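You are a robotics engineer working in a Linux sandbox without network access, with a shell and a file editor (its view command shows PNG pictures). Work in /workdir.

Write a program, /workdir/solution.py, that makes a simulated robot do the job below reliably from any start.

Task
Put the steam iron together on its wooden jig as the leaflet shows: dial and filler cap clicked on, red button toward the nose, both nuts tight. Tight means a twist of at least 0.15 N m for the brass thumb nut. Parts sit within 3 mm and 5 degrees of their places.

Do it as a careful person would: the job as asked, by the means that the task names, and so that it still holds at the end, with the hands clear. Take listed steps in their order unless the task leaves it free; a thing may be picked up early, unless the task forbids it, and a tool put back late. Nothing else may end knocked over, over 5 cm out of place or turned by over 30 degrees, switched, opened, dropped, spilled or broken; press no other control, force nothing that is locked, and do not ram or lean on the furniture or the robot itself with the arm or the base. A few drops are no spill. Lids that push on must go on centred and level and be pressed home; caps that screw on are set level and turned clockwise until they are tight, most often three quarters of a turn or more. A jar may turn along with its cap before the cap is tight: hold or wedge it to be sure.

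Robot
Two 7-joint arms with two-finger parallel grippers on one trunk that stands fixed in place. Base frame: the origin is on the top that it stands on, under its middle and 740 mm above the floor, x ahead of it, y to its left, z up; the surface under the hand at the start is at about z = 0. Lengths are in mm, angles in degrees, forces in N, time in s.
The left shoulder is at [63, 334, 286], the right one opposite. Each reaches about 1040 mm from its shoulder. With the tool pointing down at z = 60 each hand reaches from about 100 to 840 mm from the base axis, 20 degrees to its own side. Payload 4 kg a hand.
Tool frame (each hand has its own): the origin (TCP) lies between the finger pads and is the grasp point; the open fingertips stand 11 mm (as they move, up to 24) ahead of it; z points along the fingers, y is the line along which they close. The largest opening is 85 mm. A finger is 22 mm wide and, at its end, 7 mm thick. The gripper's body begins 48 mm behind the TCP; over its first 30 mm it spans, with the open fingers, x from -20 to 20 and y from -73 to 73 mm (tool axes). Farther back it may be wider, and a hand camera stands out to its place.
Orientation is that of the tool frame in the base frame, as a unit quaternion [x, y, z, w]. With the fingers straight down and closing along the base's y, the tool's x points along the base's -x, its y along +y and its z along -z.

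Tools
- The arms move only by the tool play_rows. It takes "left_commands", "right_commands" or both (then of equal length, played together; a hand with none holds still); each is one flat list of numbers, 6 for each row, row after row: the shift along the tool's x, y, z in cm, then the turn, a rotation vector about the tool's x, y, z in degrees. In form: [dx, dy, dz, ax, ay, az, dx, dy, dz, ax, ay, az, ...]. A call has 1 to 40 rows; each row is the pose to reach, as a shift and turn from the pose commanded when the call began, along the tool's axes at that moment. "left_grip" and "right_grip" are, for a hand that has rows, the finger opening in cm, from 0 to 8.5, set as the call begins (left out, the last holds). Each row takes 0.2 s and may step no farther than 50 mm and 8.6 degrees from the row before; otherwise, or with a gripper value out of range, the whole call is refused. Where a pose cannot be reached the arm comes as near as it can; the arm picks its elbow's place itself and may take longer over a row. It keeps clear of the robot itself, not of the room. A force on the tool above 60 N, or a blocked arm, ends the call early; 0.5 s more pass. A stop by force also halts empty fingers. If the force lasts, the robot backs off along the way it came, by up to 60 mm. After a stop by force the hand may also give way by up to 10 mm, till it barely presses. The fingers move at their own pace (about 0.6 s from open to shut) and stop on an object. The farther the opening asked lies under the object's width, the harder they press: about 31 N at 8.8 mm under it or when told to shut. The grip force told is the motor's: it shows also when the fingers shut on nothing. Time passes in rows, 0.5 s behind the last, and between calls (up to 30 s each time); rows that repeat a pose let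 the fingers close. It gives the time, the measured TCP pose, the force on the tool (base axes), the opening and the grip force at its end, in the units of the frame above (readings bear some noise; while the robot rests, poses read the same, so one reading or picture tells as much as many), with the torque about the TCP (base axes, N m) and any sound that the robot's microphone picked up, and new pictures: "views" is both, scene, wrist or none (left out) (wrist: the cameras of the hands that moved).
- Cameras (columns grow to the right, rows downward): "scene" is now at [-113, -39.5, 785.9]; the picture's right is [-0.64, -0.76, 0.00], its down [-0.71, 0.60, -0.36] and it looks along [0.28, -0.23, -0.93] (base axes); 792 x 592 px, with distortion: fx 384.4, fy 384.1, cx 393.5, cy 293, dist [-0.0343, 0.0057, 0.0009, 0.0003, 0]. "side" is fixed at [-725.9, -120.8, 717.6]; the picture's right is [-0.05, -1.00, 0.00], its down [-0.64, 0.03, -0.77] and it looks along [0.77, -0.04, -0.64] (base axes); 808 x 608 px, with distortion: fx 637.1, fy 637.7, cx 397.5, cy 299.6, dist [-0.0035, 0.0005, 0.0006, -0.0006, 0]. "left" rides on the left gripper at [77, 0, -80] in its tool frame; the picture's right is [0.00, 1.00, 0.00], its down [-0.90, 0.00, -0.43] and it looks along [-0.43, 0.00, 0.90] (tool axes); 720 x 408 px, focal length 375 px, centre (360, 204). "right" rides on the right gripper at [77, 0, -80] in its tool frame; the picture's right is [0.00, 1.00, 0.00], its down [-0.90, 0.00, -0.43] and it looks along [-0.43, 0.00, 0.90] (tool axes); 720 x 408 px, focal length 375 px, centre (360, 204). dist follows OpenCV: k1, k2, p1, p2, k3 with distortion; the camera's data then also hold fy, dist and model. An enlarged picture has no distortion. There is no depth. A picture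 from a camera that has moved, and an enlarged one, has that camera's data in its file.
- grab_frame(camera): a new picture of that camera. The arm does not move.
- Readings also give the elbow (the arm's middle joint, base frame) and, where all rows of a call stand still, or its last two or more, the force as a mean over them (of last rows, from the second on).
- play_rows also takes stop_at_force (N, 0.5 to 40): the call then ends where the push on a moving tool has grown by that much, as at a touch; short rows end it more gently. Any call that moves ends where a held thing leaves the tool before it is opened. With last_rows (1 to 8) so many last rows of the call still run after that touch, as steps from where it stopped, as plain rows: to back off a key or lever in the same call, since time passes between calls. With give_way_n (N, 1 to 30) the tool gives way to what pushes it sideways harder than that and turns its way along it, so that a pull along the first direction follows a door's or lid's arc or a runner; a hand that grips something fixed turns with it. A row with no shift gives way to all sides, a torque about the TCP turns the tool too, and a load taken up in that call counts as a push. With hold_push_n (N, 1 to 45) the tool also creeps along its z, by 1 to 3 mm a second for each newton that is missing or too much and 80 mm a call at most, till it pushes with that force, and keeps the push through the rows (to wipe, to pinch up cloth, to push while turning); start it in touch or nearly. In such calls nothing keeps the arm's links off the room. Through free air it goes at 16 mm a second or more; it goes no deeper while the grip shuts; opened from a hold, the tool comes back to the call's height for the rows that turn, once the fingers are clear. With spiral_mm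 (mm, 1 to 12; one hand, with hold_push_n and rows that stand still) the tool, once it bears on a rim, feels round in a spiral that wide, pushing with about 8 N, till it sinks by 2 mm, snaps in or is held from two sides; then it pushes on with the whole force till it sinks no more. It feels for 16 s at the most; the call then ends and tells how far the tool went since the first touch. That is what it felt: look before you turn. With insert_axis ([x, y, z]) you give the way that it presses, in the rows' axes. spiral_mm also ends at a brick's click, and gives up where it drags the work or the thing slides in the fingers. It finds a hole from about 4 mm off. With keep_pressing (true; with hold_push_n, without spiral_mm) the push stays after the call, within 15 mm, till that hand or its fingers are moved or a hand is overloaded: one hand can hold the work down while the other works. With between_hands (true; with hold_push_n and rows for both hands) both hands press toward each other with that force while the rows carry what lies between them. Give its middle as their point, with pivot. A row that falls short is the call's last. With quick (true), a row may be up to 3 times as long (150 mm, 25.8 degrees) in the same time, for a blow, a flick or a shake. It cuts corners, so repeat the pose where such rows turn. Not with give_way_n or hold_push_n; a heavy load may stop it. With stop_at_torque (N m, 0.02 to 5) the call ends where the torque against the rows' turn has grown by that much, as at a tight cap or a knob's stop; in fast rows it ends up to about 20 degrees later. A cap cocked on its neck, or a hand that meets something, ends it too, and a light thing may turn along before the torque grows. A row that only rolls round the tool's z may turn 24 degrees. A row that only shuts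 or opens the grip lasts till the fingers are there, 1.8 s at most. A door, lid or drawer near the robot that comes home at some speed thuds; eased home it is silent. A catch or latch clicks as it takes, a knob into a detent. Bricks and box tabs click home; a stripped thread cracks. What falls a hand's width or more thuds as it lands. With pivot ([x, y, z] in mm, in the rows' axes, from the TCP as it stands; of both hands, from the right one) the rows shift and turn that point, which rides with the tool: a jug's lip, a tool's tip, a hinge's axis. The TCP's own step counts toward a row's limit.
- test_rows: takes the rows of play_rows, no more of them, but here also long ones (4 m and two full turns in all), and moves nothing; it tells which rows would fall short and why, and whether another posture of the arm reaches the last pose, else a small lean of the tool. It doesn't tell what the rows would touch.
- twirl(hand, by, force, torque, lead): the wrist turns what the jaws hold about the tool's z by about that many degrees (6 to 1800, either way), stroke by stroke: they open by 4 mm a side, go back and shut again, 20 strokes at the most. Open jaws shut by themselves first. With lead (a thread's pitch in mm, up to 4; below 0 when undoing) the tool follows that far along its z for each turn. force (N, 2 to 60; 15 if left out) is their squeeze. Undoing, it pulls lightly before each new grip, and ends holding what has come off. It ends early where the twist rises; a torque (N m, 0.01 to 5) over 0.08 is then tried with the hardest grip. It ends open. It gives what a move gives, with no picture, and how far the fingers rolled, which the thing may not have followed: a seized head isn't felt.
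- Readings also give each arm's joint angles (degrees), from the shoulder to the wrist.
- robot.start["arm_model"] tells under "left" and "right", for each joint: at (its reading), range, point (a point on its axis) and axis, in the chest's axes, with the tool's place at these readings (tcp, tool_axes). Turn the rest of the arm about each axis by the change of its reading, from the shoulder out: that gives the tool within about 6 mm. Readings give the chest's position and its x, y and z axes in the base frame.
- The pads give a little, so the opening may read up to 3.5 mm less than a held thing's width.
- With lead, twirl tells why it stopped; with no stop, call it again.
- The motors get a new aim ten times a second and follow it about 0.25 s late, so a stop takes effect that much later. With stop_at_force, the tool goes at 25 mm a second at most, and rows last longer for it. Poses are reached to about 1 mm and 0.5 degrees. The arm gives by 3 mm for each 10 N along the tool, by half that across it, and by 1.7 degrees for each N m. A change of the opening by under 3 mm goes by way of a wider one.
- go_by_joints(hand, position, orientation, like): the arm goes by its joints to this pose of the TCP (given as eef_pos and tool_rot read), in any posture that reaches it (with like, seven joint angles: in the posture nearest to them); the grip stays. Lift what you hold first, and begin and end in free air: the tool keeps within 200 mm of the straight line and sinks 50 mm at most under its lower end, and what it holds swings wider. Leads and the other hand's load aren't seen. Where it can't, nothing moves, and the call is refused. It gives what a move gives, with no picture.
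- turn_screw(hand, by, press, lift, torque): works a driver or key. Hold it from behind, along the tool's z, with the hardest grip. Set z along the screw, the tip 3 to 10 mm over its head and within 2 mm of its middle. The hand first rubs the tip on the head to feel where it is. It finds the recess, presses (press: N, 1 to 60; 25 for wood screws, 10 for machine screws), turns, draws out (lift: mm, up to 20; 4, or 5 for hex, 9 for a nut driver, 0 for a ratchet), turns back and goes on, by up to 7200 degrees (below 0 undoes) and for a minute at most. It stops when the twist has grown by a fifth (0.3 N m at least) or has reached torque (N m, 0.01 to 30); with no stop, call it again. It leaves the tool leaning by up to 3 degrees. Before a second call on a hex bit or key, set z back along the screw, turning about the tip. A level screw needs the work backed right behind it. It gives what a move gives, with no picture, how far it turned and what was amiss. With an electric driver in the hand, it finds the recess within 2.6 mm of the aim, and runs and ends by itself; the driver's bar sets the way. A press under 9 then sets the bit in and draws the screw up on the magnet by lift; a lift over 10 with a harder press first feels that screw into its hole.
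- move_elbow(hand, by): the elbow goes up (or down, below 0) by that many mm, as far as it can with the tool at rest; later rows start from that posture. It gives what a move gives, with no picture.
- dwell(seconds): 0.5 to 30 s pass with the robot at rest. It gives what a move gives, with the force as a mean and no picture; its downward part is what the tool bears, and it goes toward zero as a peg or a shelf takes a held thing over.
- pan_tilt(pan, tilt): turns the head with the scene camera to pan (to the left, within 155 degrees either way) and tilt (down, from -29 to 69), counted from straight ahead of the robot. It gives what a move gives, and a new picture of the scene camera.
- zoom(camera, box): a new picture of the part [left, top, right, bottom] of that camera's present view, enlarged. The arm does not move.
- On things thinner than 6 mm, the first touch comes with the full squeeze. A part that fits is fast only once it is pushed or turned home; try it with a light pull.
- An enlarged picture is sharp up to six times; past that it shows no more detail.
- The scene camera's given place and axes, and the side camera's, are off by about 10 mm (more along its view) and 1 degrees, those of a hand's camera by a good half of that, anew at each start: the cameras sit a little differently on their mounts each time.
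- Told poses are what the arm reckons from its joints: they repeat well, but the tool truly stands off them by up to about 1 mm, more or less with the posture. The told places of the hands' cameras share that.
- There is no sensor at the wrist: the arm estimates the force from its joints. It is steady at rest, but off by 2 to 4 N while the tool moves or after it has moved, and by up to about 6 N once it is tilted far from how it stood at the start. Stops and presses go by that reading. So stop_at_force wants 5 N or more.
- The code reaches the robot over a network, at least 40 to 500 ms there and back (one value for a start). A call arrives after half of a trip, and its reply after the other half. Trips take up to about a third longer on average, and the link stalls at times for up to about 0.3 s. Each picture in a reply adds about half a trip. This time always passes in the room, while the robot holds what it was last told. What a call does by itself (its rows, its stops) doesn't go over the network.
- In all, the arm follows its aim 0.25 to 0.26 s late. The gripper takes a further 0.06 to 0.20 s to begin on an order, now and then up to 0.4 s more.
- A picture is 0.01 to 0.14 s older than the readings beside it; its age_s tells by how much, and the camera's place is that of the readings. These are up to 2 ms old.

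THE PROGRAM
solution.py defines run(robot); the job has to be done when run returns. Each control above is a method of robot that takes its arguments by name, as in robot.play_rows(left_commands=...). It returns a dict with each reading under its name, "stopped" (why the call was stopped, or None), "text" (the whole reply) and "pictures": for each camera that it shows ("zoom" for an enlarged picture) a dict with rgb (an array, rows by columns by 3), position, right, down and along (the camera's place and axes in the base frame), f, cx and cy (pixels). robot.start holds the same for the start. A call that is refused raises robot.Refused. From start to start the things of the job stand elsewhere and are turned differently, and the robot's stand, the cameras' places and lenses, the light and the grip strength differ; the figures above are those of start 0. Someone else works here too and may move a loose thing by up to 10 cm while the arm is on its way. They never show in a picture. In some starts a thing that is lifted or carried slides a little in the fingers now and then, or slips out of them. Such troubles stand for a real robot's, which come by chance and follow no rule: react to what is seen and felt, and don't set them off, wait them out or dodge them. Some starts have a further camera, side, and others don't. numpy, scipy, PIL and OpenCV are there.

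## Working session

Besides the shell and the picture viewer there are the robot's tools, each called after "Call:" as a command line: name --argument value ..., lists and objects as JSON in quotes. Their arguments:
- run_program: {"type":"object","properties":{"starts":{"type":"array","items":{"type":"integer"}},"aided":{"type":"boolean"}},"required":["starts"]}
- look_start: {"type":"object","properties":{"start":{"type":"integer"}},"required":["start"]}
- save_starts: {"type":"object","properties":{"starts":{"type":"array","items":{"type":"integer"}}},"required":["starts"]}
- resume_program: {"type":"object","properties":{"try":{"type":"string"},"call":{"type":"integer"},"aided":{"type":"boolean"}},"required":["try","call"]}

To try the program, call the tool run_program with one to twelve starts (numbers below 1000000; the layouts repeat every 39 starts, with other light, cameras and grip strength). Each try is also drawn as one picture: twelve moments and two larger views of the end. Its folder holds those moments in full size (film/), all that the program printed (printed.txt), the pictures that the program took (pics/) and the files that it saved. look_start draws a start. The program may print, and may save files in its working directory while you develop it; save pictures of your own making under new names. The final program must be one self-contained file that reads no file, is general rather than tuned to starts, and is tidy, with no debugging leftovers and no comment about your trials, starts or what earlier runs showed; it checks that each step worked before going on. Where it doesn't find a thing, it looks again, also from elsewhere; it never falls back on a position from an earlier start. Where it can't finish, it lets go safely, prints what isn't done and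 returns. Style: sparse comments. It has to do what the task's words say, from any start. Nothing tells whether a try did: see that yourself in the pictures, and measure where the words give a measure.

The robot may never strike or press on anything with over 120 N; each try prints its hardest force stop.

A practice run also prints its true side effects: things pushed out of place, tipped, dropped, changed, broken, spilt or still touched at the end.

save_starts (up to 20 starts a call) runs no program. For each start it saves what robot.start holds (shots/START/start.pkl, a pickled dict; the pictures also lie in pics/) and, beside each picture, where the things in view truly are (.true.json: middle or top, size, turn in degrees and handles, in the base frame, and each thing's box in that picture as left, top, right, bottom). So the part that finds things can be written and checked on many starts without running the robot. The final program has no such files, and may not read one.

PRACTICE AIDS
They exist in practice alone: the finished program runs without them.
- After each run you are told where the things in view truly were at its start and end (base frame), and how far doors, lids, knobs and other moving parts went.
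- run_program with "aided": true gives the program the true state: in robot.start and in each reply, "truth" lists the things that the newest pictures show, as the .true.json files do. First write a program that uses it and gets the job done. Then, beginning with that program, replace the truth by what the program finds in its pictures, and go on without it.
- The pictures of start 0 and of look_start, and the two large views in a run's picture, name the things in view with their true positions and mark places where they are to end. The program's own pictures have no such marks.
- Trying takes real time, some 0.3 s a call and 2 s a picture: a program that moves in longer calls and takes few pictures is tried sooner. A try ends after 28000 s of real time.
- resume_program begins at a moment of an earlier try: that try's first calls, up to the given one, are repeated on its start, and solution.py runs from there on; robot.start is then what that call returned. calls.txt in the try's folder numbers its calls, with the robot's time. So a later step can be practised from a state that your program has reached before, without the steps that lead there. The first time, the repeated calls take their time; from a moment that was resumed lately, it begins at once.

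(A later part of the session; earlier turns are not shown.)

```bash
cd /workdir && cat src/d_arm.py src/e_plan.py src/f_rig.py
```

```text
def spin(axis, angles):
    K = np.cross(np.eye(3), axis)
    s, c = np.sin(angles)[:, None, None], np.cos(angles)[:, None, None]
    return np.eye(3) + s * K + (1 - c) * (K @ K)


class Arm:
    """Kinematics of one arm, for many postures at once."""

    def __init__(self, model, chest):
        self.at, self.limits = np.array(model["at"]), np.array(model["range"])
        self.axes, self.points = unit(np.array(model["axis"])), np.array(model["point"]) + chest
        self.tool = pose(np.array(model["tcp"]) + chest)
        self.tool[:3, :3] = Rotation.from_matrix(np.array(model["tool_axes"]).T).as_matrix()
        (points,), (axes,), (self.upright,) = self.forward(np.zeros(7))
        self.signs = np.sign([axes[i, 1 if i % 2 else 2] for i in range(7)])
        self.shoulder = np.r_[points[0, :2], points[1, 2]]
        self.lengths = np.diff([*points[[1, 3, 5], 2], self.upright[2, 3]])
        foot = self.shoulder * [1, 1, 0]
        self.stand = np.r_[capsule(foot, self.shoulder, 48, 12), [(*self.shoulder, 62)],
                           capsule(foot + [-18, 0, 10], foot + [-18, 0, 70], 46, 3)]

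    def forward(self, Q):
        turned = np.radians(np.atleast_2d(Q) - self.at)
        T = np.tile(np.eye(4), (len(turned), 1, 1))
        points, axes = [], []
        for i in range(7):
            points.append(T[:, :3, :3] @ self.points[i] + T[:, :3, 3])
            axes.append(T[:, :3, :3] @ self.axes[i])
            T[:, :3, :3] = T[:, :3, :3] @ spin(self.axes[i], turned[:, i])
            T[:, :3, 3] = points[-1] - T[:, :3, :3] @ self.points[i]
        return np.stack(points, axis=1), np.stack(axes, axis=1), T @ self.tool

    def tool_at(self, q):
        return self.forward(q)[2][0]

    def links(self, Q):
        """Balls along the upper arm, the forearm and the elbow's axle; and the tool's poses."""
        points, axes, tools = self.forward(Q)
        share = np.linspace(0, 1, 9)[1:, None]
        centres = [points[:, None, i] * (1 - share) + points[:, None, i + 2] * share for i in (1, 3)]
        centres.append(points[:, None, 3] + axes[:, None, 3] * [[22], [-22]])
        return np.dstack([np.hstack(centres), np.tile([52.0] * 16 + [58.0] * 2, (len(tools), 1))]), tools

    def body(self, q, opening=85):
        links, tools = self.links(q)
        return np.r_[self.stand, links[0], placed(tools[0], hand_balls(opening))]

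    def solve(self, tools, swivel):
        """Joint angles for tool poses, the elbow swung by `swivel` from its highest place; and which ones hold."""
        a, b, c = self.lengths
        line = tools[:, :3, 3] - c * tools[:, :3, 2] - self.shoulder
        u, d = unit(line), np.clip(norm(line, axis=1), a - b + 20, a + b - 1)
        up = unit(EZ - u * u[:, 2:])
        swivel = np.radians(swivel)[:, None]
        out = up * np.cos(swivel) + np.cross(u, up) * np.sin(swivel)
        rise = np.arccos((a * a + d * d - b * b) / (2 * a * d))[:, None]
        z, y = u * np.cos(rise) + out * np.sin(rise), np.cross(out, u)
        upper = np.stack([np.cross(y, z), y, z], axis=2)
        bend = np.pi - np.arccos((a * a + b * b - d * d) / (2 * a * b))

        def zyz(M):
            return np.c_[np.arctan2(M[:, 1, 2], M[:, 0, 2]), np.arccos(np.clip(M[:, 2, 2], -1, 1)),
                         np.arctan2(M[:, 2, 1], -M[:, 2, 0])]

        first = zyz(upper)
        back = np.abs(first[:, 2]) > np.pi / 2
        first[back] = first[back] * [1, -1, 1] + [np.pi, 0, np.pi]
        last = zyz((upper @ spin(EY, bend)).transpose(0, 2, 1) @ tools[:, :3, :3] @ self.upright[:3, :3].T)
        return self.reach(wrap(np.degrees(np.c_[first, bend, last]) * self.signs), tools)

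    def reach(self, Q, tools, rounds=5):
        """From postures Q to the tool poses by least joint motion."""
        for k in range(rounds + 1):
            points, axes, now = self.forward(Q)
            turn = Rotation.from_matrix(tools[:, :3, :3] @ now[:, :3, :3].transpose(0, 2, 1)).as_rotvec()
            miss = np.c_[tools[:, :3, 3] - now[:, :3, 3], 300 * turn]
            if k < rounds:
                J = np.concatenate([np.cross(axes, now[:, None, :3, 3] - points), 300 * axes], axis=2)
                step = J @ np.linalg.solve(J.transpose(0, 2, 1) @ J + 100 * np.eye(6), miss[:, :, None])
                Q = Q + np.degrees(step[:, :, 0]).clip(-15, 15)
        return Q, (norm(miss, axis=1) < 1) & (self.slack(Q) > 0)

    def alike(self, q, other):
        """With the upper arm upright, the first and the third joint make up for each other."""
        points, _, tools = self.forward([q, other])
        return norm(points[0] - points[1], axis=1).max() < 80 and apart(*tools)[1] < 14 and np.abs(q - other).max() < 45

    def slack(self, Q):
        """Degrees to the nearest joint limit, less what is kept in reserve."""
        reserve = np.array([[4, 3, 4, 12, 4, 3, 5], [4, 3, 4, 2.5, 4, 3, 5]])
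        return np.minimum(Q - self.limits[:, 0] - reserve[0], self.limits[:, 1] - reserve[1] - Q).min(axis=-1)



class Space:
    """What one arm must keep clear of: things as (kind, pose), walls as (normal, offset), and the rest of the robot."""

    def __init__(self, arm, things, walls, others, floor, doubt, berth):
        self.arm, self.balls, self.floor, self.berth = arm, np.r_[MAST, others], floor, berth
        solids = [(normal[None], np.array([offset])) for normal, offset in [(EZ, 0.0)] + walls]
        for kind, T in things:
            for normals, offsets in HULLS[kind].planes:
                normals = normals @ T[:3, :3].T
                solids.append((normals, offsets + normals @ T[:3, 3] + (doubt if kind == "leaflet" else 0)))
        self.normals, self.offsets = (np.concatenate(column) for column in zip(*solids))
        self.firsts = np.cumsum([0] + [len(offsets) for _, offsets in solids[:-1]])

    def from_solids(self, balls, table=True):
        heights = np.maximum.reduceat(balls[..., :3] @ self.normals.T - self.offsets, self.firsts, axis=-1)
        return (heights[..., 0 if table else 1:].min(axis=-1) - balls[..., 3]).min(axis=-1)

    @staticmethod
    def from_balls(balls, others):
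        gaps = cdist(balls[..., :3].reshape(-1, 3), others[:, :3]) - others[:, 3]
        return (gaps.min(axis=1).reshape(balls.shape[:-1]) - balls[..., 3]).min(axis=-1)

    def hand_room(self, tools, opening, load=None):
        """The gaps of the hand to the things, and to the robot less a reserve; a load counts toward the second."""
        balls = placed(tools, hand_balls(opening))
        gap = np.minimum(self.from_solids(balls), (balls[..., 2] - balls[..., 3]).min(axis=1) - self.floor)
        if load is not None:
            balls = np.concatenate([balls, placed(tools, load)], axis=1)
        return np.minimum(gap, self.from_balls(balls, np.r_[self.balls, self.arm.stand]) - 8)

    def room(self, Q, opening, load=None, carried=False):
        """For each posture the smallest gap. A load that is not yet carried may touch things."""
        links, tools = self.arm.links(Q)
        gap = np.minimum(self.from_solids(links), self.from_balls(links, self.balls)) - self.berth
        gap = np.minimum(gap, self.hand_room(tools, opening, load))
        tips = placed(tools, hand_balls(opening)[::3] if load is None else np.r_[hand_balls(opening)[::3], load[::3]])
        upper = norm(tips[:, :, None, :3] - links[:, None, :6, :3], axis=3) - tips[..., 3:] - 60
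        gap = np.minimum(gap, upper.min(axis=(1, 2)))
        return np.minimum(gap, self.from_solids(placed(tools, load))) if carried and load is not None else gap

    def postures(self, tools, shifts, opening, load=None):
        """For each tool pose the best posture that also allows a straight shift: costs, postures before and after."""
        cost, before, after = np.full(len(tools), np.inf), np.zeros((len(tools), 7)), np.zeros((len(tools), 7))
        shifts = np.broadcast_to(shifts, (len(tools), 3))
        wrists = norm(tools[:, :3, 3] - self.arm.lengths[2] * tools[:, :3, 2] - self.arm.shoulder, axis=1)
        open_ones = np.flatnonzero((wrists > 230) & (wrists < self.arm.lengths[:2].sum()))
        if len(open_ones):
            open_ones = open_ones[self.hand_room(tools[open_ones], opening, load) > 0.3]
        for swivels in ([0], [15, -15, 30, -30], [45, -45, 60, -60]):
            if not len(open_ones):
                break
            i, swivel = np.repeat(open_ones, len(swivels)), np.tile(swivels, len(open_ones)).astype(float)
            Q, ok = self.arm.solve(tools[i], swivel)
            first, slack, gap = Q, np.full(len(i), np.inf), np.zeros(len(i))
            for share in np.linspace(0, 1, 7 if shifts.any() else 1):
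                i, swivel, first, Q, slack, gap = (column[ok] for column in (i, swivel, first, Q, slack, gap))
                if not len(i):
                    ok = ok[:0]
                    break
                Q, ok = self.arm.reach(Q, shifted(tools[i], share * shifts[i]), 3)
                last = share == 1 or not shifts.any()
                gap = self.room(Q, opening, load, carried=last)
                ok, slack = ok & (gap > (8 if last else 0)), np.minimum(slack, self.arm.slack(Q))
            for k in np.flatnonzero(ok):
                price = abs(swivel[k]) / 15 + 2 * np.exp(-slack[k] / 5) + 2 * np.exp(-gap[k] / 20)
                if price < cost[i[k]]:
                    cost[i[k]], before[i[k]], after[i[k]] = price, first[k], Q[k]
            open_ones = open_ones[cost[open_ones] > 1 + max(swivels) / 15]
        return cost, before, after

    def waypoints(self, start, goal, count, folded):
        """Postures between two others: lifted and drawn in, or else folded every way to get past the mast."""
        share = np.r_[[0, 1] * 5, RANDOM.random(count)][:, None]
        Q = start + share * (goal - start)
        Q[10:, :3] += RANDOM.normal(0, [20, 5, 20], (count, 3))
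        if folded:
            Q[100:, 1:6] = RANDOM.uniform([-25, -20, 60, -20, 5], [20, 20, 142, 20, 110], (count - 90, 5))
        tools = self.arm.forward(Q[:130])[2]
        outward = unit((tools[:, :3, 3] - self.arm.shoulder) * [1, 1, 0])
        tools[:, :3, 3] += RANDOM.uniform(0, 300, (len(tools), 1)) * EZ
        tools[4:, :3, 3] += RANDOM.uniform(-250, 100, (len(tools) - 4, 1)) * outward[4:]
        return np.r_[self.arm.reach(Q[:130], tools)[0], Q[130:]]

    def route(self, start, goal, opening, load=None):
        """Postures to pass through, joined by straight moves of the joints, or None."""
        for count, wanted in ((0, 25), (40, 25), (120, 12), (800, 12), (2500, 10)):
            nodes = np.array([start, goal])
            if count:
                Q = self.waypoints(start, goal, count, count > 120)
                nodes = np.r_[nodes, Q[(self.arm.slack(Q) > 0) & (self.room(Q, opening, load, True) > wanted)][:600]]
            needed = np.minimum(self.room(nodes, opening, load, True) - 3, wanted)
            lengths = norm((nodes[:, None] - nodes) * [2, 2, 1, 1.5, 0.7, 1, 0.3], axis=2) + 25
            if count > 120:
                lengths *= lengths < np.sort(lengths)[:, min(30, len(nodes) - 1), None]
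                lengths = np.maximum(lengths, lengths.T)
            checked = np.zeros(lengths.shape, bool)
            for _ in range(400):
                total, before = dijkstra(lengths, indices=0, return_predecessors=True)
                if np.isinf(total[1]):
                    break
                path = [1]
                while path[0]:
                    path.insert(0, before[path[0]])
                for a, b in zip(path, path[1:]):
                    if not checked[a, b]:
                        steps = np.linspace(nodes[a], nodes[b], int(lengths[a, b] / 3))
                        floor = np.linspace(needed[a], needed[b], len(steps))
                        checked[a, b] = (self.room(steps, opening, load, True) > floor).all()
                    if not checked[a, b]:
                        lengths[a, b] = lengths[b, a] = 0
                        break
                else:
                    return nodes[path[1:]]
        return None


# ---------------------------------------------------------------- grips

# The width held, the opening to come with, and how far to draw back from the table and to rise over the seat.
Grip = namedtuple("Grip", "width opening retreat rise")
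GRIPS = {"plate": Grip(40, 66, 165, 150), "shield": Grip(34.5, 54, 130, 160), "tank": Grip(58.5, 80, 130, 150),
         "handle": Grip(30, 56, 130, 125), "dial": Grip(39, 60, 130, 115), "cap": Grip(24, 46, 130, 115),
         "nut": Grip(23.5, 46, 130, 70)}
# Where the fingertips go in a part's frame: x, y, z, yaw, and what that costs.
SPOTS = {"plate": [(-12, 0, 9, 0, 0), (-43, 0, 9, 180, 0.3)],
         "shield": [(x, y, 8, yaw, 0) for y in (37.7, -37.7) for x, yaw in ((-25, 0), (-32, 180))],
         "tank": [(-35, 0, 8, 180, 0), (-20, 0, 8, 0, 0.5)],
         "handle": [(-8, 0, 44, 0, 0), (-3, 0, 44, 180, 0)],
         **{kind: [(0, 0, 3.5, yaw, 0) for yaw in range(-180, 180, 20)] for kind in ROUND}}
PITCHES = (0, 6, -6, 12, -12, 24, -24, 30, 36, 42, 48)
# How far a rough hold may differ from those: along the part, in yaw, and in roll.
ROUGH = {"plate": ((0,), (0, -25, 25), (0, -10, 10)), "shield": ((0, -45, 45), (0, -25, 25), (0, -10, 10)),
         "tank": ((0, -40, 40), (0, -20, 20), (0, -10, 10)), "handle": ((0, -15), (0, -25, 25), (0, -22, 22, -42, 42)),
         **{kind: ((0,), (0, 5, 10, 15), (0, -4, 4, -8, 8)) for kind in ROUND}}
HEEL = [(-115.3, y, 8, yaw, 1) for y in (-5, 5) for yaw in (90, -90)]


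def load_balls(kind, T):
    return np.c_[apply(T, HULLS[kind].points[::2]), np.zeros(len(HULLS[kind].points[::2]))]


def grips(kind, spots, alongs=(0,), skews=(0,), rolls=(0,)):
    """Tool poses in the part's frame, with what each costs."""
    width, found = GRIPS[kind].width, []
    for (x, y, z, yaw, cost), along, skew, roll, pitch in product(spots, alongs, skews, rolls, PITCHES):
        slant, lean = np.sin(np.radians([abs(roll), pitch]))
        z = max(z, (9 if kind == "plate" else 2.5) + (width / 2 + 7) * slant)
        T = downward((x + along, y, z + 8 * abs(lean)), yaw + skew, pitch, roll)
        if kind in ROUND:
            T = shifted(T, 8 * lean * flat(0, 0, 0, yaw + skew)[:3, 0])
        found.append((cost + abs(pitch) / 8 + abs(along) / 30 + abs(skew) / 12 + abs(roll) / 5, T))
    return np.array([cost for cost, _ in found]), np.array([T for _, T in found]) @ pose((0, 0, -fingertip(width)))


def turning_grips(kind, T):
    """Holds all round a level line through a part at T, about which it can be turned upright; and holds from top to
    bottom, which only serve to get it out of a corner."""
    axis = np.cross(EZ, T[:3, 2]) @ T[:3, :3]
    yaws = range(0, 180, 30) if lean_of(T) > 160 else [np.degrees(np.arctan2(axis[1], axis[0])) + 90]
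    pivots, waist = [(0, 8, yaw) for yaw in yaws], 8
    if kind == "handle":
        pivots, waist = [(64, 9, 90), (-63, 9, 90)], 54
    angles = range(-180, 180, 6)
    holds = [downward((x, 0, z), yaw + flip, pitch) for (x, z, yaw), flip, pitch in product(pivots, (0, 180), angles)]
    holds += [downward((0, 0, waist), yaw, 0, roll) for yaw, roll in product(angles, (90, -90))]
    return np.concatenate([holds @ pose((0, 0, depth - fingertip(GRIPS[kind].width))) for depth in (2, 6)])


def as_laid(held):
    """How a part with this pose in the tool stands when the hand has tipped it as near to upright as it can."""
    pitch = np.degrees(np.arctan2(held[0, 2], -held[2, 2]))
    return downward((0, 0, 0), 0, np.clip(pitch, -40, 56)) @ held


def way_out(tools):
    """The direction in which a hand leaves the table: between straight up and back along its fingers."""
    return unit(EZ - tools[..., :3, 2])


# ---------------------------------------------------------------- moving and looking

class Rig:
    """The robot's controls and latest readings. `lens` corrects a camera's mount, `frame` an arm's reckoning."""

    def __init__(self, robot):
        self.robot, self.state = robot, dict(robot.start)
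        chest = np.array(self.state["chest position"])
        self.arms = {hand: Arm(self.state["arm_model"][hand], chest) for hand in HANDS}
        self.lens = {camera: np.eye(4) for camera in (*HANDS, "scene")}
        self.frame = {camera: np.eye(4) for camera in self.lens}
        self.eye, self.blue, self.calibrated, self.sounds, self.bumps = {}, {}, set(), [], 0

    def call(self, name, **arguments):
        try:
            reply = getattr(self.robot, name)(**arguments)
        except self.robot.Refused as refusal:
            raise Trouble(f"{name} was refused: {refusal}") from None
        self.state.update(reply)
        self.sounds += re.findall(r"[a-z]+", " ".join(re.findall(r"^heard:(.*)", reply["text"], re.MULTILINE)))
        trace(self, name, arguments, reply)  #dbg
        return reply

    def read(self, hand, name):
        return np.array(self.state[f"{hand}_{name}"], float)

    def tool(self, hand):
        T = pose(self.read(hand, "eef_pos"))
        T[:3, :3] = Rotation.from_quat(self.read(hand, "tool_rot")).as_matrix()
        return self.frame[hand] @ T

    def joints(self, hand):
        return self.read(hand, "joint angles")

    def opening(self, hand):
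        return float(self.read(hand, "gripper_width"))

    def body(self, hand):
        return self.arms[hand].body(self.joints(hand), self.opening(hand))

    def rows(self, hand, rows, grip=None, **options):
        options[hand + "_commands"] = np.ravel(rows).astype(float).tolist()
        if grip is not None:
            options[hand + "_grip"] = float(np.clip(grip, 0, 85)) / 10
        return self.call("play_rows", **options)

    def grip(self, hand, opening):
        self.rows(hand, np.zeros((3, 6)), opening)

    def rest(self):
        self.call("dwell", seconds=0.5)

    def move(self, hand, goal, pace=25.0, **options):
        """Goes straight to a pose by `pace` mm a row. Returns why it stopped short, if it did."""
        while True:
            step = inv(self.tool(hand)) @ goal
            whole = np.r_[step[:3, 3] / 10, turn_of(step)]
            count = int(max(10 * norm(whole[:3]) / pace, norm(whole[3:]) / 5)) + 1
            shares = np.arange(1, count + 1)[:38] / count
            stopped = self.rows(hand, np.r_[shares, shares[-1]][:, None] * whole, **options)["stopped"]
            if stopped or count <= 38:
                return stopped
            if norm((inv(self.tool(hand)) @ goal)[:3, 3]) > norm(step[:3, 3]) - 10 * pace:
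                return "the arm falls short"

    def wriggle(self, hand, goal, radius):
        """Creeps to a pose in level circles that swell and fade, so that a hole finds its stud."""
        tool, shares = self.tool(hand), np.linspace(0, 1, 39)[1:, None]
        step, phase = inv(tool) @ goal, np.radians(57) * np.arange(38)[:, None]
        swell = radius * np.minimum(4 * shares, 1) * np.minimum(5 - 5 * shares, 1) * (0.85 + 0.15 * np.cos(phase * 0.4))
        circling = swell * (np.cos(phase) * tool[0, :3] + np.sin(phase) * tool[1, :3])
        swaying = 0.7 * np.maximum(swell - 1.2, 0) * np.sin(phase * 0.63) * tool[2, :3]
        rows = np.c_[(shares * step[:3, 3] + circling) / 10, shares * turn_of(step) + swaying]
        return self.rows(hand, np.r_[rows, rows[-1:]])["stopped"]

    def go(self, hand, goal, within=3.0, **options):
        """Moves through free air and corrects what the joints' friction leaves over."""
        for _ in range(4):
            stopped = self.move(hand, goal, **options)
            if stopped:
                raise Trouble(f"the {hand} arm was stopped: {stopped}")
            miss = inv(self.tool(hand)) @ goal
            if norm(miss[:3, 3]) + 0.5 * norm(turn_of(miss)) < within:
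                return
        if norm(miss[:3, 3]) > 4:
            raise Trouble(f"the {hand} arm falls short")

    def advance(self, hand, goal, pace, force=7):
        """Feels its way toward a pose for as long as it gets on. Returns how far off it ends."""
        left = apart(self.tool(hand), goal)[0]
        while True:
            stopped = self.move(hand, goal, pace, stop_at_force=force)
            before, left = left, apart(self.tool(hand), goal)[0]
            if not stopped or left < 4.5 or before - left < 2:
                return left

    def follow(self, hand, postures):
        """Goes by the joints, in hops so short that the robot has no choice of way."""
        arm = self.arms[hand]
        for goal in postures:
            start = self.joints(hand)
            for hops in range(int(np.abs(goal - start)[:6].max() / 50) + 1, 9):
                Q = np.linspace(start, goal, 2 * hops + 1)
                tools = arm.forward(Q)[2]
                bulge = tools[1::2, :3, 3] - (tools[:-1:2, :3, 3] + tools[2::2, :3, 3]) / 2
                if norm(bulge, axis=1).max() < 70 and bulge[:, 2].min() > -25:
                    break
            for before, q in zip(Q[::2], Q[2::2]):
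                stopped = self.hop(hand, q)
                if stopped:
                    self.bumps += 1
                    self.hop(hand, before)
                    raise Trouble(f"the {hand} arm was stopped: {stopped}")

    def hop(self, hand, q):
        """Where the robot finds no way by the joints, the same way is taken in short straight moves."""
        arm = self.arms[hand]
        T = arm.tool_at(q)
        try:
            return self.call("go_by_joints", hand=hand, position=T[:3, 3].tolist(), like=q.tolist(),
                             orientation=Rotation.from_matrix(T[:3, :3]).as_quat().tolist())["stopped"]
        except Trouble:
            log("hop refused", hand, self.joints(hand), q, self.joints(other_than(hand)))  #dbg
            for T in arm.forward(np.linspace(self.joints(hand), q, 5)[1:])[2]:
                self.go(hand, self.frame[hand] @ T, 6)
            return None

    def sight(self, camera, picture, whole=True):
        sight = Sight(picture, None if whole and camera == "scene" else self.blue.get(camera))
        sight.camera, sight.told = camera, self.frame[camera] @ sight.T
        sight.T = sight.told @ self.lens[camera]
        balls = np.concatenate([MAST[:-6]] + [self.arms[h].stand if h == camera else self.body(h) for h in HANDS])
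        sight.mask_balls(balls + [0, 0, 0, 6 if camera == "scene" else 0])
        if camera != "scene":
            sight.mask_shape(fingers(self.opening(camera)), inv(MOUNT @ self.lens[camera]))
            self.eye[camera] = inv(self.tool(camera)) @ sight.T
        if whole:
            self.blue[camera] = sight.balance()
        return sight

    def look(self, camera):
        return self.sight(camera, self.call("grab_frame", camera=camera)["pictures"][camera])

    def magnify(self, sight, points):
        """An enlarged picture of the part of a fresh sight that holds the points."""
        uv = sight.project(points).clip(0, sight.size)
        half = sight.size * np.clip(((np.ptp(uv, axis=0) + 16) / sight.size).max(), 1 / 6, 1) / 2
        middle = np.clip((uv.min(axis=0) + uv.max(axis=0)) / 2, half, sight.size - half)
        box = np.r_[middle - half, middle + half].astype(int).tolist()
        return self.sight(sight.camera, self.call("zoom", camera=sight.camera, box=box)["pictures"]["zoom"], False)
```

```bash
cd /workdir && cat src/g_bench.py
```

```text
# ---------------------------------------------------------------- what stands where

@dataclass(eq=False)
class Thing:
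    kind: str
    T: np.ndarray
    trust: float = 1.0

    @property
    def askew(self):
        return lean_of(self.T) > 1 or self.T[2, 3] > 2

    def covers(self, other):
        outer = cv2.convexHull(apply(self.T, HULLS[self.kind].points)[:, :2].astype(np.float32))
        inner = apply(other.T, HULLS[other.kind].points[::3] * [0.6, 0.6, 1])[:, :2]
        return np.mean([cv2.pointPolygonTest(outer, point.tolist(), False) > 0 for point in inner]) > 0.25


class Bench:
    """The table, the things on it, and the ways between them."""

    def __init__(self, rig):
        self.rig = rig
        self.loose, self.jig, self.mounted = [], None, {}
        self.tones, self.lost, self.astray = {}, {}, set()
        self.table, self.area, self.walls = np.zeros((0, 2)), None, []
        self.first_bodies = np.concatenate([MAST] + [rig.body(hand) for hand in HANDS])
        self.floor, self.doubt = 280.0, 60.0

    def measure_table(self, sight):
        """Any edge of the table may have a wall behind it, unless the robot already stood out over it."""
        self.table = np.r_[self.table, sight.table_points()]
        if len(self.table) < 500:
            raise Trouble("the table is not in view")
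        self.area = cv2.boxPoints(cv2.minAreaRect(self.table.astype(np.float32))).astype(float)
        self.walls = []
        for corner, inward in zip(self.area, unit(np.roll(self.area, -1, axis=0) - self.area)):
            normal, edge = np.r_[inward, 0], inward @ corner
            reached = (self.first_bodies[:, :3] @ normal - self.first_bodies[:, 3]).min()
            if reached > edge - 50:
                self.walls.append((normal, min(edge + self.doubt / 2 + 10, reached - 22)))

    def inside(self, points):
        """How far points lie within the table's edges."""
        inward = unit(np.roll(self.area, -1, axis=0) - self.area)
        return (points @ inward.T - (inward * self.area).sum(axis=1)).min(axis=-1)

    def hands(self):
        return [hand for hand in HANDS if hand in self.rig.calibrated]

    def stack(self):
        on_jig = [Thing(kind_of(name), self.jig @ T) for name, T in self.mounted.items()]
        return ([] if self.jig is None else [Thing("jig", self.jig)]) + on_jig

    def missing(self):
        """How many of each kind should lie about but are not known of."""
        kinds = ["leaflet"] + ["jig"] * (self.jig is None) + [kind_of(n) for n in SEATS if n not in self.mounted]
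        return Counter(kinds) - Counter(thing.kind for thing in self.loose)

    def note(self, sight, kinds=None):
        """Takes over what a sight shows of the loose things."""
        askew = [thing for thing in self.loose if thing.askew]
        for thing in self.stack()[1:] + askew:
            sight.mask_shape(HULLS[thing.kind], inv(sight.T) @ thing.T)
        wanted = self.missing() + Counter(thing.kind for thing in self.loose if not thing.askew)
        near, hits = sight.camera != "scene", []
        for kind in {"cap" if kind == "nut" else kind for kind in kinds or wanted}:
            for score, T in sight.find(kind, self.area):
                T, share = sight.settle(kind, T, (8, 5, 3, 2) if near else (12, 8, 6))
                hits.append(Thing(kind, T, score * (0.5 + 0.5 * share) * (1 if near else 0.8)))
        kept = [Thing(old.kind, old.T, min(old.trust, 0.9 * old.trust + 0.05)) for old in self.loose
                if not old.askew and not sight.belies(old.kind, old.T)]
        self.loose = askew
        for thing in sorted(hits + kept, key=lambda thing: -thing.trust - (thing.kind == "shield") * 0.15):
            if any(thing.covers(other) or other.covers(thing) for other in self.loose + self.stack()[:1]):
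                continue
            if thing.kind == "cap" and thing in hits and not ("cap" in wanted and self.is_cap(sight, thing)):
                thing.kind = "nut"
            if wanted[thing.kind] > 0:
                wanted[thing.kind] -= 1
                self.loose.append(thing)
        report(self, sight)  #dbg

    def is_cap(self, sight, thing):
        if sight.f / norm(thing.T[:3, 3] - sight.T[:3, 3]) < 0.8:
            sight = self.rig.magnify(sight, apply(thing.T, HULLS["cap"].points))
        T, _ = sight.settle("cap", thing.T, (5, 3, 2))
        return not sight.has_hole(T)

    def space(self, hand, without=None, now=False, extra=()):
        """The other arm counts as it stands now, or else as folded out of the way."""
        other = self.rig.arms[other_than(hand)]
        column = np.r_[other.stand, capsule(other.shoulder, other.shoulder + 350 * EZ, 50, 8)]
        things = [(t.kind, t.T) for t in self.loose + self.stack() if t is not without] + list(extra)
        return Space(self.rig.arms[hand], things, self.walls, self.rig.body(other_than(hand)) if now else column,
                     self.floor, self.doubt, 8 + 8 * min(self.rig.bumps, 3))

    def park(self, hand, avoid=None):
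        """Folds an arm high over its own stand, turned away from the balls to avoid."""
        q, space = self.rig.joints(hand), self.space(hand, now=True)
        Q = np.array([q] + [(turn, lean, 0, 80 - lean, 0, 100, q[6])
                            for turn in range(-135, 136, 15) for lean in (-25, -10, 10)])
        links, tools = space.arm.links(Q)
        bodies = np.concatenate([links, placed(tools, hand_balls(85))], axis=1)
        gap = np.zeros(len(Q)) if avoid is None else np.minimum(space.from_balls(bodies[:, 4:], avoid), 110)
        cost = np.abs(Q - q)[:, :6].max(axis=1) / 4 + np.abs(Q[:, 1] + 10) / 2 - gap
        cost[1:] += np.where(space.room(Q[1:], 85) > 10, 5, np.inf)
        cost[0] += 0 if tools[0, 2, 3] > 410 and q[1] < 16 else 1000
        for k in np.argsort(cost)[:8]:
            way = space.route(q, Q[k], self.rig.opening(hand)) if k else []
            if way is not None:
                return self.rig.follow(hand, way)

    def leads_to(self, hand, posture):
        return self.space(hand).route(self.rig.joints(hand), posture, self.rig.opening(hand)) is not None

    def travel(self, hand, posture, load=None):
        arm, start, opening = self.rig.arms[hand], self.rig.joints(hand), self.rig.opening(hand)
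        way = self.space(hand).route(start, posture, opening, load)
        if way is not None:
            passed = np.concatenate([np.linspace(a, b, 6) for a, b in zip([start, *way], way)])
            self.park(other_than(hand), np.concatenate([arm.body(q) for q in passed]))
            way = self.space(hand, now=True).route(start, posture, opening, load)
        if way is None:
            raise Trouble(f"there is no way for the {hand} arm")
        self.rig.follow(hand, way)

    def viewpoints(self, hand, target, distances, pitches=(0, 25, 45), aside=(0,)):
        """Postures from which a hand's camera has a free view of a point: costs, postures, the cameras' poses."""
        tools = []
        for yaw, pitch, distance, side in product(range(-180, 180, 30), pitches, distances, aside):
            T = downward((0, 0, 0), yaw, pitch)
            tools.append(flat(*target - apply(T @ MOUNT, (side, 0, distance))) @ T)
        tools, space = np.array(tools), self.space(hand)
        cost, Q, _ = space.postures(tools, np.zeros(3), self.rig.opening(hand))
        sightlines = np.linspace(target + 10 * EZ, (tools @ MOUNT)[:, :3, 3], 12, axis=1)
        free = space.from_balls(np.dstack([sightlines, np.zeros((len(tools), 12))]), np.r_[space.balls, space.arm.stand])
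        ok = np.isfinite(cost) & (free > 0)
        return cost[ok] + np.abs(Q[ok] - self.rig.joints(hand)).max(axis=1) / 60, Q[ok], tools[ok] @ MOUNT

    def look_from(self, hand, posture):
        self.travel(hand, posture)
        self.rig.rest()
        return self.rig.look(hand)

    def tour(self, hand, target, distances, pitches, aside=(0,)):
        """Sights of a point from sides as unlike each other as the arm allows."""
        cost, Q, cameras = self.viewpoints(hand, target, distances, pitches, aside)
        novelty, aims = np.full(len(cost), 1.6), (inv(cameras) @ pose(target))[:, 0, 3]
        for attempt in range(min(8, len(cost))):
            k = (cost / 8 + np.abs(Q - self.rig.joints(hand)).max(axis=1) / 200 - novelty
                 + (aims * (-1) ** attempt > 1)).argmin()
            novelty = np.minimum(novelty, norm(cameras[:, :3, :3] - cameras[k, :3, :3], axis=(1, 2)))
            cost[k] = np.inf
            with suppress(Trouble):
                yield self.look_from(hand, Q[k])

    def glance(self, x, y):
        pan, tilt = np.degrees([np.arctan2(y, x + 100), np.arctan2(790, np.hypot(x + 100, y))])
        reply = self.rig.call("pan_tilt", pan=float(np.clip(pan, -150, 150)), tilt=float(min(tilt + 5, 68)))
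        return self.rig.sight("scene", reply["pictures"]["scene"])

    def scan(self):
        """Looks the table over with the head, one half after the other."""
        sides = np.diff(self.area[:3], axis=0)
        for share in (-0.22, 0.22):
            yield self.glance(*self.area.mean(axis=0) + share * max(sides, key=norm))

    def survey(self):
        """Parks the arms, sets the cameras right by the jig, and finds the things."""
        rig = self.rig
        self.measure_table(rig.sight("scene", rig.state["pictures"]["scene"]))
        for sight in self.scan():
            self.measure_table(sight)
        for hand, arm in rig.arms.items():
            tool = arm.forward(rig.joints(hand))[2]
            rig.follow(hand, arm.reach(rig.joints(hand)[None], raised(tool, max(360 - tool[0, 2, 3], 10)))[0])
        for hand in HANDS:
            self.park(hand, capsule((0, 0, 600), (*self.area.mean(axis=0), 0), 150, 8))
        for sight in chain(self.scan(), (self.glance(x, y) for x, y in product((500, 0), (0, 500, -500)))):
            self.measure_table(sight)
            self.note(sight, ("jig", "leaflet"))
            if len(self.loose) == 2:
                break
        else:
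            raise Trouble("the jig or the leaflet was not found")
        self.floor = 150.0
        if not [hand for hand in HANDS if self.calibrate_hand(hand)]:
            raise Trouble("no hand's camera got a good view of the jig")
        for hand in HANDS:
            self.park(hand, capsule((0, 0, 600), self.jig[:3, 3], 150, 8))
        if self.calibrate_head():
            self.table, self.doubt = np.zeros((0, 2)), 6.0
            self.loose = [Thing(thing.kind, thing.T, 0.1) for thing in self.loose]
        for sight in self.scan():
            self.table = np.r_[self.table, sight.table_points()]
            self.note(sight)
        self.measure_table(self.glance(*self.area.mean(axis=0)))
        self.peer(list(self.missing()), 4)
        self.floor = 0.0

    def lose(self, kind, place):
        self.lost[kind] = place
        self.astray.add(kind)

    def forget(self, kind):
        self.loose = [thing for thing in self.loose if thing.kind != kind]
        self.astray.add(kind)

    def knows(self, kind):
        """A part that was just lost is sought even if its twin is at hand: it may lie in the way."""
        return not self.missing()[kind] if kind in self.astray else any(thing.kind == kind for thing in self.loose)

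    def search(self, kind):
        """If a part is missing, looks for it: with the head, then with the hands."""
        if self.knows(kind):
            return
        self.floor, self.table = 150.0, np.zeros((0, 2))
        try:
            for hand in HANDS:
                self.park(hand, capsule((0, 0, 600), self.jig[:3, 3], 150, 8))
            for sight in self.scan():
                self.table = np.r_[self.table, sight.table_points()]
                self.note(sight)
            self.loose = [t for t in self.loose if t.kind not in self.astray or t.trust > 0.3]
            for shift in sorted(product((0, 280, -280), repeat=2), key=norm) if kind in self.lost else ():
                if not self.knows(kind) and self.inside(self.lost[kind] + shift) > -100:
                    self.locate(kind, self.lost[kind] + shift)
            if not self.knows(kind):
                self.peer([kind], 10)
        finally:
            self.floor = 0.0
        self.astray.discard(kind)
        if not self.knows(kind):
            raise Trouble(f"no {kind} was found")

    def locate(self, kind, place):
        """Looks from several sides for a part that may lie near a place any way up, or on top of something."""
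        target, ways = np.r_[place, 25], ((300, 370), (0, -12))
        hand = max(self.hands(), key=lambda hand: len(self.viewpoints(hand, target, *ways)[0]))
        sights = list(islice(self.tour(hand, target, *ways), 4))
        dump(self, "locate", kind, place, sights)  #dbg
        if len(sights) > 1 and len(self.tones.get(kind, ())) > 10:
            self.make_out(kind, place, sights)

    def make_out(self, kind, place, sights):
        """An overturned cap may have passed for a nut, so nuts have to bear a closer look."""
        reaches = (4, 3, 2, 1.5, 1) if kind in ROUND else (10, 7, 5, 3, 2, 1.5)
        others = [thing for thing in self.stack() + self.loose
                  if (kind, thing.kind) != ("cap", "nut") or fit_freely(sights, "nut", thing.T, reaches, 2)[1] > 0.75]
        volume = Volume(kind, sights, self.tones[kind], place)
        for thing in others:
            volume.rule_out(thing.kind, thing.T)
        for sight in sights:
            sight.covers = [(SHAPES[thing.kind], inv(sight.T) @ thing.T) for thing in others if thing.kind != kind]
        for _ in range(4):
            fits = [fit_freely(sights, kind, T, reaches, 10) for T in volume.guesses()]
            T, share, count = max(fits, key=lambda result: (result[1] - 0.5) * result[2])
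            log("  located", kind, T[:3, 3], round(yaw_of(T)), round(lean_of(T)), round(share, 2), count); truth(kind, T); [snap(f"loc{j}", s, [(SHAPES[kind], inv(s.T) @ T)], 1) for j, s in enumerate(sights)]  #dbg
            if share > (0.72 if kind in ROUND else 0.62) and count > 60:
                level = lean_of(T) < (9 if kind in ROUND else 2.5) and T[2, 3] < 4
                found = Thing(kind, levelled(T) if level else T)
                self.loose = [t for t in self.loose if t in others or not found.covers(t)] + [found]
                return
            volume.rule_out(kind, T)

    def peer(self, kinds, looks):
        """Looks with the hands' cameras for missing things, first where the head saw no bare table."""
        low, high = self.area.min(axis=0), self.area.max(axis=0)
        cells = np.mgrid[low[0]:high[0]:25, low[1]:high[1]:25, 8:9].reshape(3, -1).T
        cells = cells[self.inside(cells[:, :2]) > 20]
        space, spots = self.space(HANDS[0]), np.c_[cells, np.zeros(len(cells))][:, None]
        vacant = (space.from_solids(spots, False) > 12) & (space.from_balls(spots, np.r_[space.balls, space.arm.stand]) > 0)
        for leaflet in (thing for thing in self.loose if thing.kind == "leaflet"):
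            vacant &= apply(inv(leaflet.T), cells)[:, 1] < -40
        hidden = KDTree(self.table).query(cells[:, :2])[0] > 12
        chance = np.where(vacant & hidden, 1, 0.02) * np.exp(-(norm(cells - self.jig[:3, 3], axis=1) / 600) ** 2)
        near, wanted = cdist(cells, cells) < 110, self.missing()
        for _ in range(looks):
            if all(self.missing()[kind] < min(wanted[kind], 2) for kind in kinds):
                return
            k = (near @ chance * (chance > chance.max() / 5)).argmax()
            views = [(*view, hand) for hand in self.hands() for view in zip(*self.viewpoints(hand, cells[k], (330, 420)))]
            chance[near[k]] *= 0.3
            log("peer", cells[k], len(views))  #dbg
            with suppress(Trouble):
                for _, posture, _, hand in sorted(views, key=lambda view: view[0])[:1]:
                    sight = self.look_from(hand, posture)
                    self.note(sight)
                    chance[sight.in_sight(apply(inv(sight.T), cells))] *= 0.1

    def spot_jig(self, sight):
        hits = [(score, *sight.settle("jig", T, (10, 6, 4, 3))) for score, T in sight.find("jig", self.area)]
        return max(hits, key=lambda hit: hit[0] * hit[2])[1] if hits else None

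    def calibrate_hand(self, hand):
        """Finds how a hand's camera truly sits, and the jig's place, from several views of the empty jig."""
        jig = next(thing.T for thing in self.stack() + self.loose if thing.kind == "jig")
        sights, places = [], []
        for sight in self.tour(hand, apply(jig, (-10, 0, JIG_TOP)), (280, 350), (0, 25), (-80, 80)):
            place = self.spot_jig(sight)
            if place is not None:
                sights.append(sight)
                places.append(place)
            if len(sights) == 5:
                break
        if len(sights) < 3:
            return False
        jig = min(places, key=lambda T: sum(norm(T - other) + 100 * norm((T - other)[:3, :3]) for other in places))
        x, share, _, error = fit(
            [(s, SHAPES["jig"], lambda x, s=s: inv(s.told @ nudge(x)) @ jig @ flat(x[6], x[7], 0, x[8])) for s in sights],
            np.zeros(9), [8, 8, 8, 1.5, 1.5, 1.5, 30, 30, 5], (25, 18, 12, 8, 5, 3, 2, 1.5))
        log("calibrated", hand, len(sights), x[:6], (jig @ flat(x[6], x[7], 0, x[8]))[:2, 3], round(yaw_of(jig) + x[8], 2), round(share, 2), error)  #dbg
        if share < 0.7:
            return False
        self.rig.lens[hand] = nudge(x)
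        self.agree(hand, jig @ flat(x[6], x[7], 0, x[8]))
        self.rig.calibrated.add(hand)
        self.loose = [thing for thing in self.loose if thing.kind != "jig"]
        return True

    def agree(self, hand, jig):
        """The jig keeps the place where it was first measured; a hand that sees it elsewhere is set right."""
        self.jig = jig if self.jig is None else self.jig
        self.rig.frame[hand] = self.jig @ inv(jig) @ self.rig.frame[hand]

    def calibrate_head(self):
        sight = self.rig.magnify(self.glance(*self.jig[:2, 3]), apply(self.jig, rect(-240, 220, 150, 0)))
        place = self.spot_jig(sight)
        if place is None:
            return False
        first = inv(sight.T) @ self.jig @ inv(place) @ sight.T
        terms = [(sight, SHAPES["jig"], lambda x: inv(sight.T @ first @ nudge(x)) @ self.jig)]
        tries = [fit(terms, np.zeros(6), [20, 20, 20, 1, 1, 1], (28, 20, 14, 10, 7, 5, 3, 2, 2)[k:]) for k in range(4)]
        x, share, _, _ = max(tries, key=lambda result: result[1])
        log("head", (first @ nudge(x))[:3, 3], turn_of(first @ nudge(x)), round(share, 2))  #dbg
        if share > 0.7:
            self.rig.lens["scene"] = first @ nudge(x)
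        return share > 0.7

    def seat(self, name):
        """Where a part belongs, going by the part that it sits on."""
        under = {"plate": None, "dial": "tank", "cap": "tank"}.get(name, "plate")
        return self.jig @ (flat(0, 0, JIG_TOP) if under is None else self.mounted[under] @ inv(SEATS[under])) @ SEATS[name]

    def sits(self, name, T):
        off, (height, lean) = inv(self.seat(name)) @ T, SEATED[kind_of(name)]
        in_line = norm(off[:2, 3]) < 5 and (kind_of(name) in ROUND or abs(yaw_of(off)) < 4)
        return in_line and -5 < off[2, 3] < height and lean_of(off) < lean

    def set_down(self, name, T):
        """Books a part as seated at T, as far as its seat leaves it play."""
        seat = self.seat(name)
        off = inv(seat) @ T
        if kind_of(name) in ROUND:
            off = flat(*off[:3, 3])
        else:
            play = np.array([2, 2, 1.6, 0.8, 0.8, 2])
            off = nudge(np.r_[off[:3, 3], turn_of(off)].clip(-play, play))
        self.mounted[name] = inv(self.jig) @ seat @ off

    def inspect(self, sights, newest=None):
        """Fits the jig and all that is on it to sights. Returns the share of the newest part's edges that were met."""
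        jig, poses = self.jig, dict(self.mounted)
        threaded = [name for name in THREADED if name in poses and name != newest]
        names = [name for name in poses if not (threaded and name == "plate")]
        spread = [2, 2, 1, 0.12, 0.12, 0.5]
        for name in names:
            spread += [2, 2, 3, 2, 2, 2] if name == newest else [0.3, 0.3, 0.1, 0.02, 0.02, 0.2]
        terms = []
        for sight in sights:
            back = inv(sight.T) @ jig
            sight.covers = [(SHAPES[kind_of(name)], back @ poses[name]) for name in names]
            terms.append((sight, SHAPES["jig"], lambda x, back=back: back @ nudge(x)))
            terms += [(sight, SHAPES[kind_of(name)],
                       lambda x, back=back, k=k: back @ nudge(x) @ poses[names[k]] @ nudge(x[6 * k + 6:]))
                      for k, name in enumerate(names)]
        tries = []
        for dx, dy in ((0, 0), (3, 0), (-3, 0), (0, 3), (0, -3)):
            tries.append(fit(terms, np.r_[dx, dy, np.zeros(len(spread) - 2)], spread, (4, 2.5, 1.5, 1, 0.8)))
            if tries[-1][1] > 0.8:
                break
        x, share, count, _ = max(tries, key=lambda result: result[1])
        log("  inspect", round(share, 2), count, x[:6], *[f"{n[:2]}{x[6 * k + 6:6 * k + 12][[0, 1, 2, 3, 4, 5] if n == newest else [0, 1, 5]]}" for k, n in enumerate(names)])  #dbg
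        [snap(f"insp{j}", s, [(sh, f(x)) for ss, sh, f in terms if ss is s], 2) for j, s in enumerate(sights)]  #dbg
        if share > 0.5 and count > 120:
            self.agree(sights[0].camera, flat(*(jig @ nudge(x))[:3, 3], yaw_of(jig) + x[5]))
            self.mounted.update({name: poses[name] @ nudge(x[6 * k + 6:]) for k, name in enumerate(names)})
            if threaded:
                self.find_studs(sights, jig @ nudge(x), threaded[-1])
        if newest:
            sight, shape, place = terms[1 + names.index(newest)]
            return fit([(sight, shape, lambda _: place(x))], [0], [1], [1])[1]

    def find_studs(self, sights, jig, name):
        """Once the plate is covered, its studs are sought within the play of the holes that they stand in."""
        rims = self.mounted[name] @ flat(-SEATS[name][0, 3], 0, THREADED[name])
        middle = flat(*rims[:2, 3], self.mounted["plate"][2, 3], yaw_of(rims))

        def plate(x):
            slope = (x[2] - x[1]) / (STUDS[1] - STUDS[0])
            return middle @ flat(x[0], x[1] - slope * STUDS[0], 0, np.degrees(slope))

        terms = [(s, SHAPES["studs"], lambda x, s=s: inv(s.T) @ jig @ plate(x)) for s in sights]
        tries = [fit(terms, (dx, dy, dy), [0.4] * 3, (0.6, 0.4)) for dx, dy in product((0, -0.6, 0.6), repeat=2)]
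        x, share, count, error = max(tries, key=lambda result: result[1] - 0.05 * norm(result[0]))
        self.mounted["plate"] = plate(x.clip(-1.2, 1.2) * (error < 0.25) * (share > 0.65))
        log("  studs", round(share, 2), count, x, error)  #dbg
        [snap(f"stud{j}", s, [(sh, f(x))], 2) for j, (s, sh, f) in enumerate(terms)]  #dbg
```

```bash
cd /workdir && cat src/h_choose.py
```

```text
# ---------------------------------------------------------------- choosing how to take a part

Plan = namedtuple("Plan", "cost purpose hand thing grip posture opening shift", defaults=[None])


class Planner:
    """A part goes straight to its seat if it can; else it is laid down elsewhere first, or towed out of a corner."""

    def __init__(self, bench, name):
        self.bench, self.name, self.kind = bench, name, kind_of(name)
        self.sizes = GRIPS[self.kind]
        self.costs, self.grips = grips(self.kind, SPOTS[self.kind])
        self.turns = np.array([flat(0, 0, 0, yaw) for yaw in range(0, 360 if self.kind in ROUND else 1, 15)])
        self.at_seat, self.inertia = {}, 0.01
        for hand in bench.hands():
            cost = self.over_seat(hand, self.grips)[0]
            if self.kind in ROUND:
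                cost = np.tile(cost.reshape(-1, len(PITCHES)).min(axis=0), len(SPOTS[self.kind]))
            self.at_seat[hand] = cost

    def over_seat(self, hand, grips):
        clear = 10 if self.kind == "shield" else 0
        tools = raised(self.bench.seat(self.name) @ grips, clear)
        return self.bench.space(hand).postures(tools, (self.sizes.rise - clear) * EZ, self.sizes.width + 14)

    def on_table(self, hand, thing, tools, opening=None):
        shifts = self.sizes.retreat * way_out(tools)
        space = self.bench.space(hand, thing, extra=[(thing.kind, thing.T)])
        cost, _, Q = space.postures(tools, shifts, opening or self.sizes.opening)
        return cost + np.abs(Q - self.bench.rig.joints(hand)).max(axis=1) * self.inertia, Q

    def plans(self, thing):
        for hand, at_seat in self.at_seat.items():
            cost, Q = self.on_table(hand, thing, thing.T @ self.grips)
            for purpose, total in (("seat", cost + self.costs + at_seat), ("lay", cost + self.costs + 12)):
                k = total.argmin()
                if np.isfinite(total[k]):
                    yield Plan(total[k], purpose, hand, thing, self.grips[k], Q[k], self.sizes.opening)

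    def rescues(self, thing):
        """A part that lies askew is first stood upright on the table."""
        costs, holds = grips(self.kind, SPOTS[self.kind], ROUGH[self.kind][0])
        if lean_of(thing.T) > 35 and self.kind in LIES:
            holds = turning_grips(self.kind, thing.T)
            costs = np.array([lean_of(as_laid(inv(hold))) / 4 for hold in holds])
        tools, opening = thing.T @ holds, min(self.sizes.opening + 4, 85)
        costs = costs + 4 * (1 + tools[:, 2, 2]) + tools[:, 2, 3] / 4
        for hand in self.at_seat:
            cost, Q = self.on_table(hand, thing, tools, opening)
            k = (cost + costs).argmin()
            if np.isfinite(cost[k]):
                yield Plan((cost + costs)[k], "rescue", hand, thing, holds[k], Q[k], opening)

    def passable(self, plan):
        """Whether the arm finds a way to the part and, if it is to go straight there, on to the seat."""
        if not self.bench.leads_to(plan.hand, plan.posture):
            return False
        if plan.purpose != "seat":
            return True
        cost, _, Q = self.over_seat(plan.hand, self.turns @ plan.grip)
        space, load = self.bench.space(plan.hand, plan.thing), load_balls(self.kind, inv(plan.grip))
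        return space.route(plan.posture, Q[cost.argmin()], self.sizes.width, load) is not None

    def best(self):
        things = [thing for thing in self.bench.loose if thing.kind == self.kind]
        for source, askew in ((self.rescues, True), (self.plans, False), (self.tows, False)):
            plans = [plan for thing in things if thing.askew == askew for plan in source(thing)]
            for plan in sorted(plans, key=lambda plan: plan.cost):
                if self.passable(plan):
                    return plan
        self.bench.forget(self.kind)
        raise Trouble(f"the {self.kind} is out of reach")

    def lying(self, hand, places, without=None):
        """The gap between the part, lying at each of the places, and everything else."""
        space = self.bench.space(hand, without)
        balls = placed(places, load_balls(self.kind, np.eye(4)))
        gap = np.minimum(space.from_solids(balls, table=False), space.from_balls(balls, np.r_[space.balls, space.arm.stand]))
        return np.minimum(gap, self.bench.inside(balls[..., :2]).min(axis=1))

    def tows(self, thing):
        """A rough hold is enough to slide a part over the table to where a good one fits."""
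        costs, rough = grips(self.kind, SPOTS[self.kind], *ROUGH[self.kind])
        if self.kind == "shield":
            costs, rough = map(np.concatenate, zip((costs, rough), grips("shield", HEEL)))
        opening = min(self.sizes.opening + (-6 if self.kind in ROUND else 8), 85)
        shifts = np.array([d * flat(0, 0, 0, a)[:3, 0] for d in (60, 110, 170, 230) for a in range(0, 360, 30)])
        passed = np.array([shifted(thing.T, share * shift) for shift in shifts for share in (0.2, 0.4, 0.6, 0.8, 1)])
        gaps = self.lying(HANDS[0], passed, thing).reshape(-1, 5).min(axis=1)
        shifts, gaps = shifts[gaps > -3], gaps[gaps > -3]
        gains = np.array([self.cost_at(thing, shifted(thing.T, shift)) for shift in shifts])
        gains = gains / 3 - np.minimum(gaps, 30) / 10 + norm(shifts, axis=1) / 100
        for hand in self.at_seat if len(shifts) else ():
            cost, Q = self.on_table(hand, thing, thing.T @ rough, opening)
            for k in np.argsort(cost + costs)[:6]:
                tools = np.tile(raised(thing.T @ rough[k], 9), (len(shifts), 1, 1))
                total = cost[k] + costs[k] + gains + self.bench.space(hand, thing).postures(tools, shifts, opening)[0]
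                if np.isfinite(total.min()):
                    yield Plan(total.min(), "tow", hand, thing, rough[k], Q[k], opening, shifts[total.argmin()])

    def strain(self, hand, xy):
        return ((norm(xy - self.bench.rig.arms[hand].shoulder[:2], axis=-1) - 480) / 220) ** 4

    def cost_at(self, thing, T):
        """What it would cost to take the thing from another place."""
        lay, thing.T = thing.T, T
        costs = [plan.cost for plan in self.plans(thing)]
        thing.T = lay
        return min(costs, default=50 + min(self.strain(hand, T[:2, 3]) for hand in self.at_seat))

    def resting_place(self, hand, held):
        """A free place to lay the part down, from which it can go straight to its seat. `held` is its pose in the tool."""
        low, high = self.bench.area.min(axis=0), self.bench.area.max(axis=0)
        grid = np.mgrid[low[0]:high[0]:45, low[1]:high[1]:45].reshape(2, -1).T
        placer = min(self.at_seat, key=lambda h: (self.at_seat[h] + self.costs).min())
        strain = self.strain(hand, grid) + self.strain(placer, grid) + norm(grid - self.bench.jig[:2, 3], axis=1) / 250
        order = np.argsort(strain)[:150]
        lie = as_laid(held)
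        balls = placed(lie @ inv(held), hand_balls(self.sizes.opening))
        lowest = min(apply(lie, SHAPES[self.kind].points)[:, 2].min(), (balls[:, 2] - balls[:, 3]).min() + 3)
        lie = shifted(lie, -np.r_[lie[:2, 3], lowest])
        places = np.array([flat(x, y, 0, yaw) for x, y in grid[order] for yaw in range(0, 360, 30)]) @ lie
        gaps = self.lying(hand, places)
        cost = np.repeat(strain[order], 12) - np.minimum(gaps, 70) / 15 + np.where(gaps > 20, 0, np.inf)
        order = np.argsort(cost)[:200]
        tools = raised(places[order] @ inv(held), 5)
        space, q, load = self.bench.space(hand), self.bench.rig.joints(hand), load_balls(self.kind, held)
        laying, _, Q = space.postures(tools, self.sizes.retreat * way_out(tools), self.sizes.opening)
        cost = cost[order] + laying + np.abs(Q - q).max(axis=1) / 100
        best = (np.inf, None, None)
        for k in np.argsort(cost)[:min(25, np.isfinite(cost).sum())]:
            onward = self.cost_at(Thing(self.kind, None), levelled(places[order[k]]))
            if cost[k] + onward < best[0] and space.route(q, Q[k], self.sizes.width, load) is not None:
                best = cost[k] + onward, places[order[k]], Q[k]
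                if onward < (self.at_seat[placer] + self.costs).min() + 3:
                    break
        if best[1] is None:
            raise Trouble(f"there is no room to lay the {self.kind} down")
        return best[1:]
```

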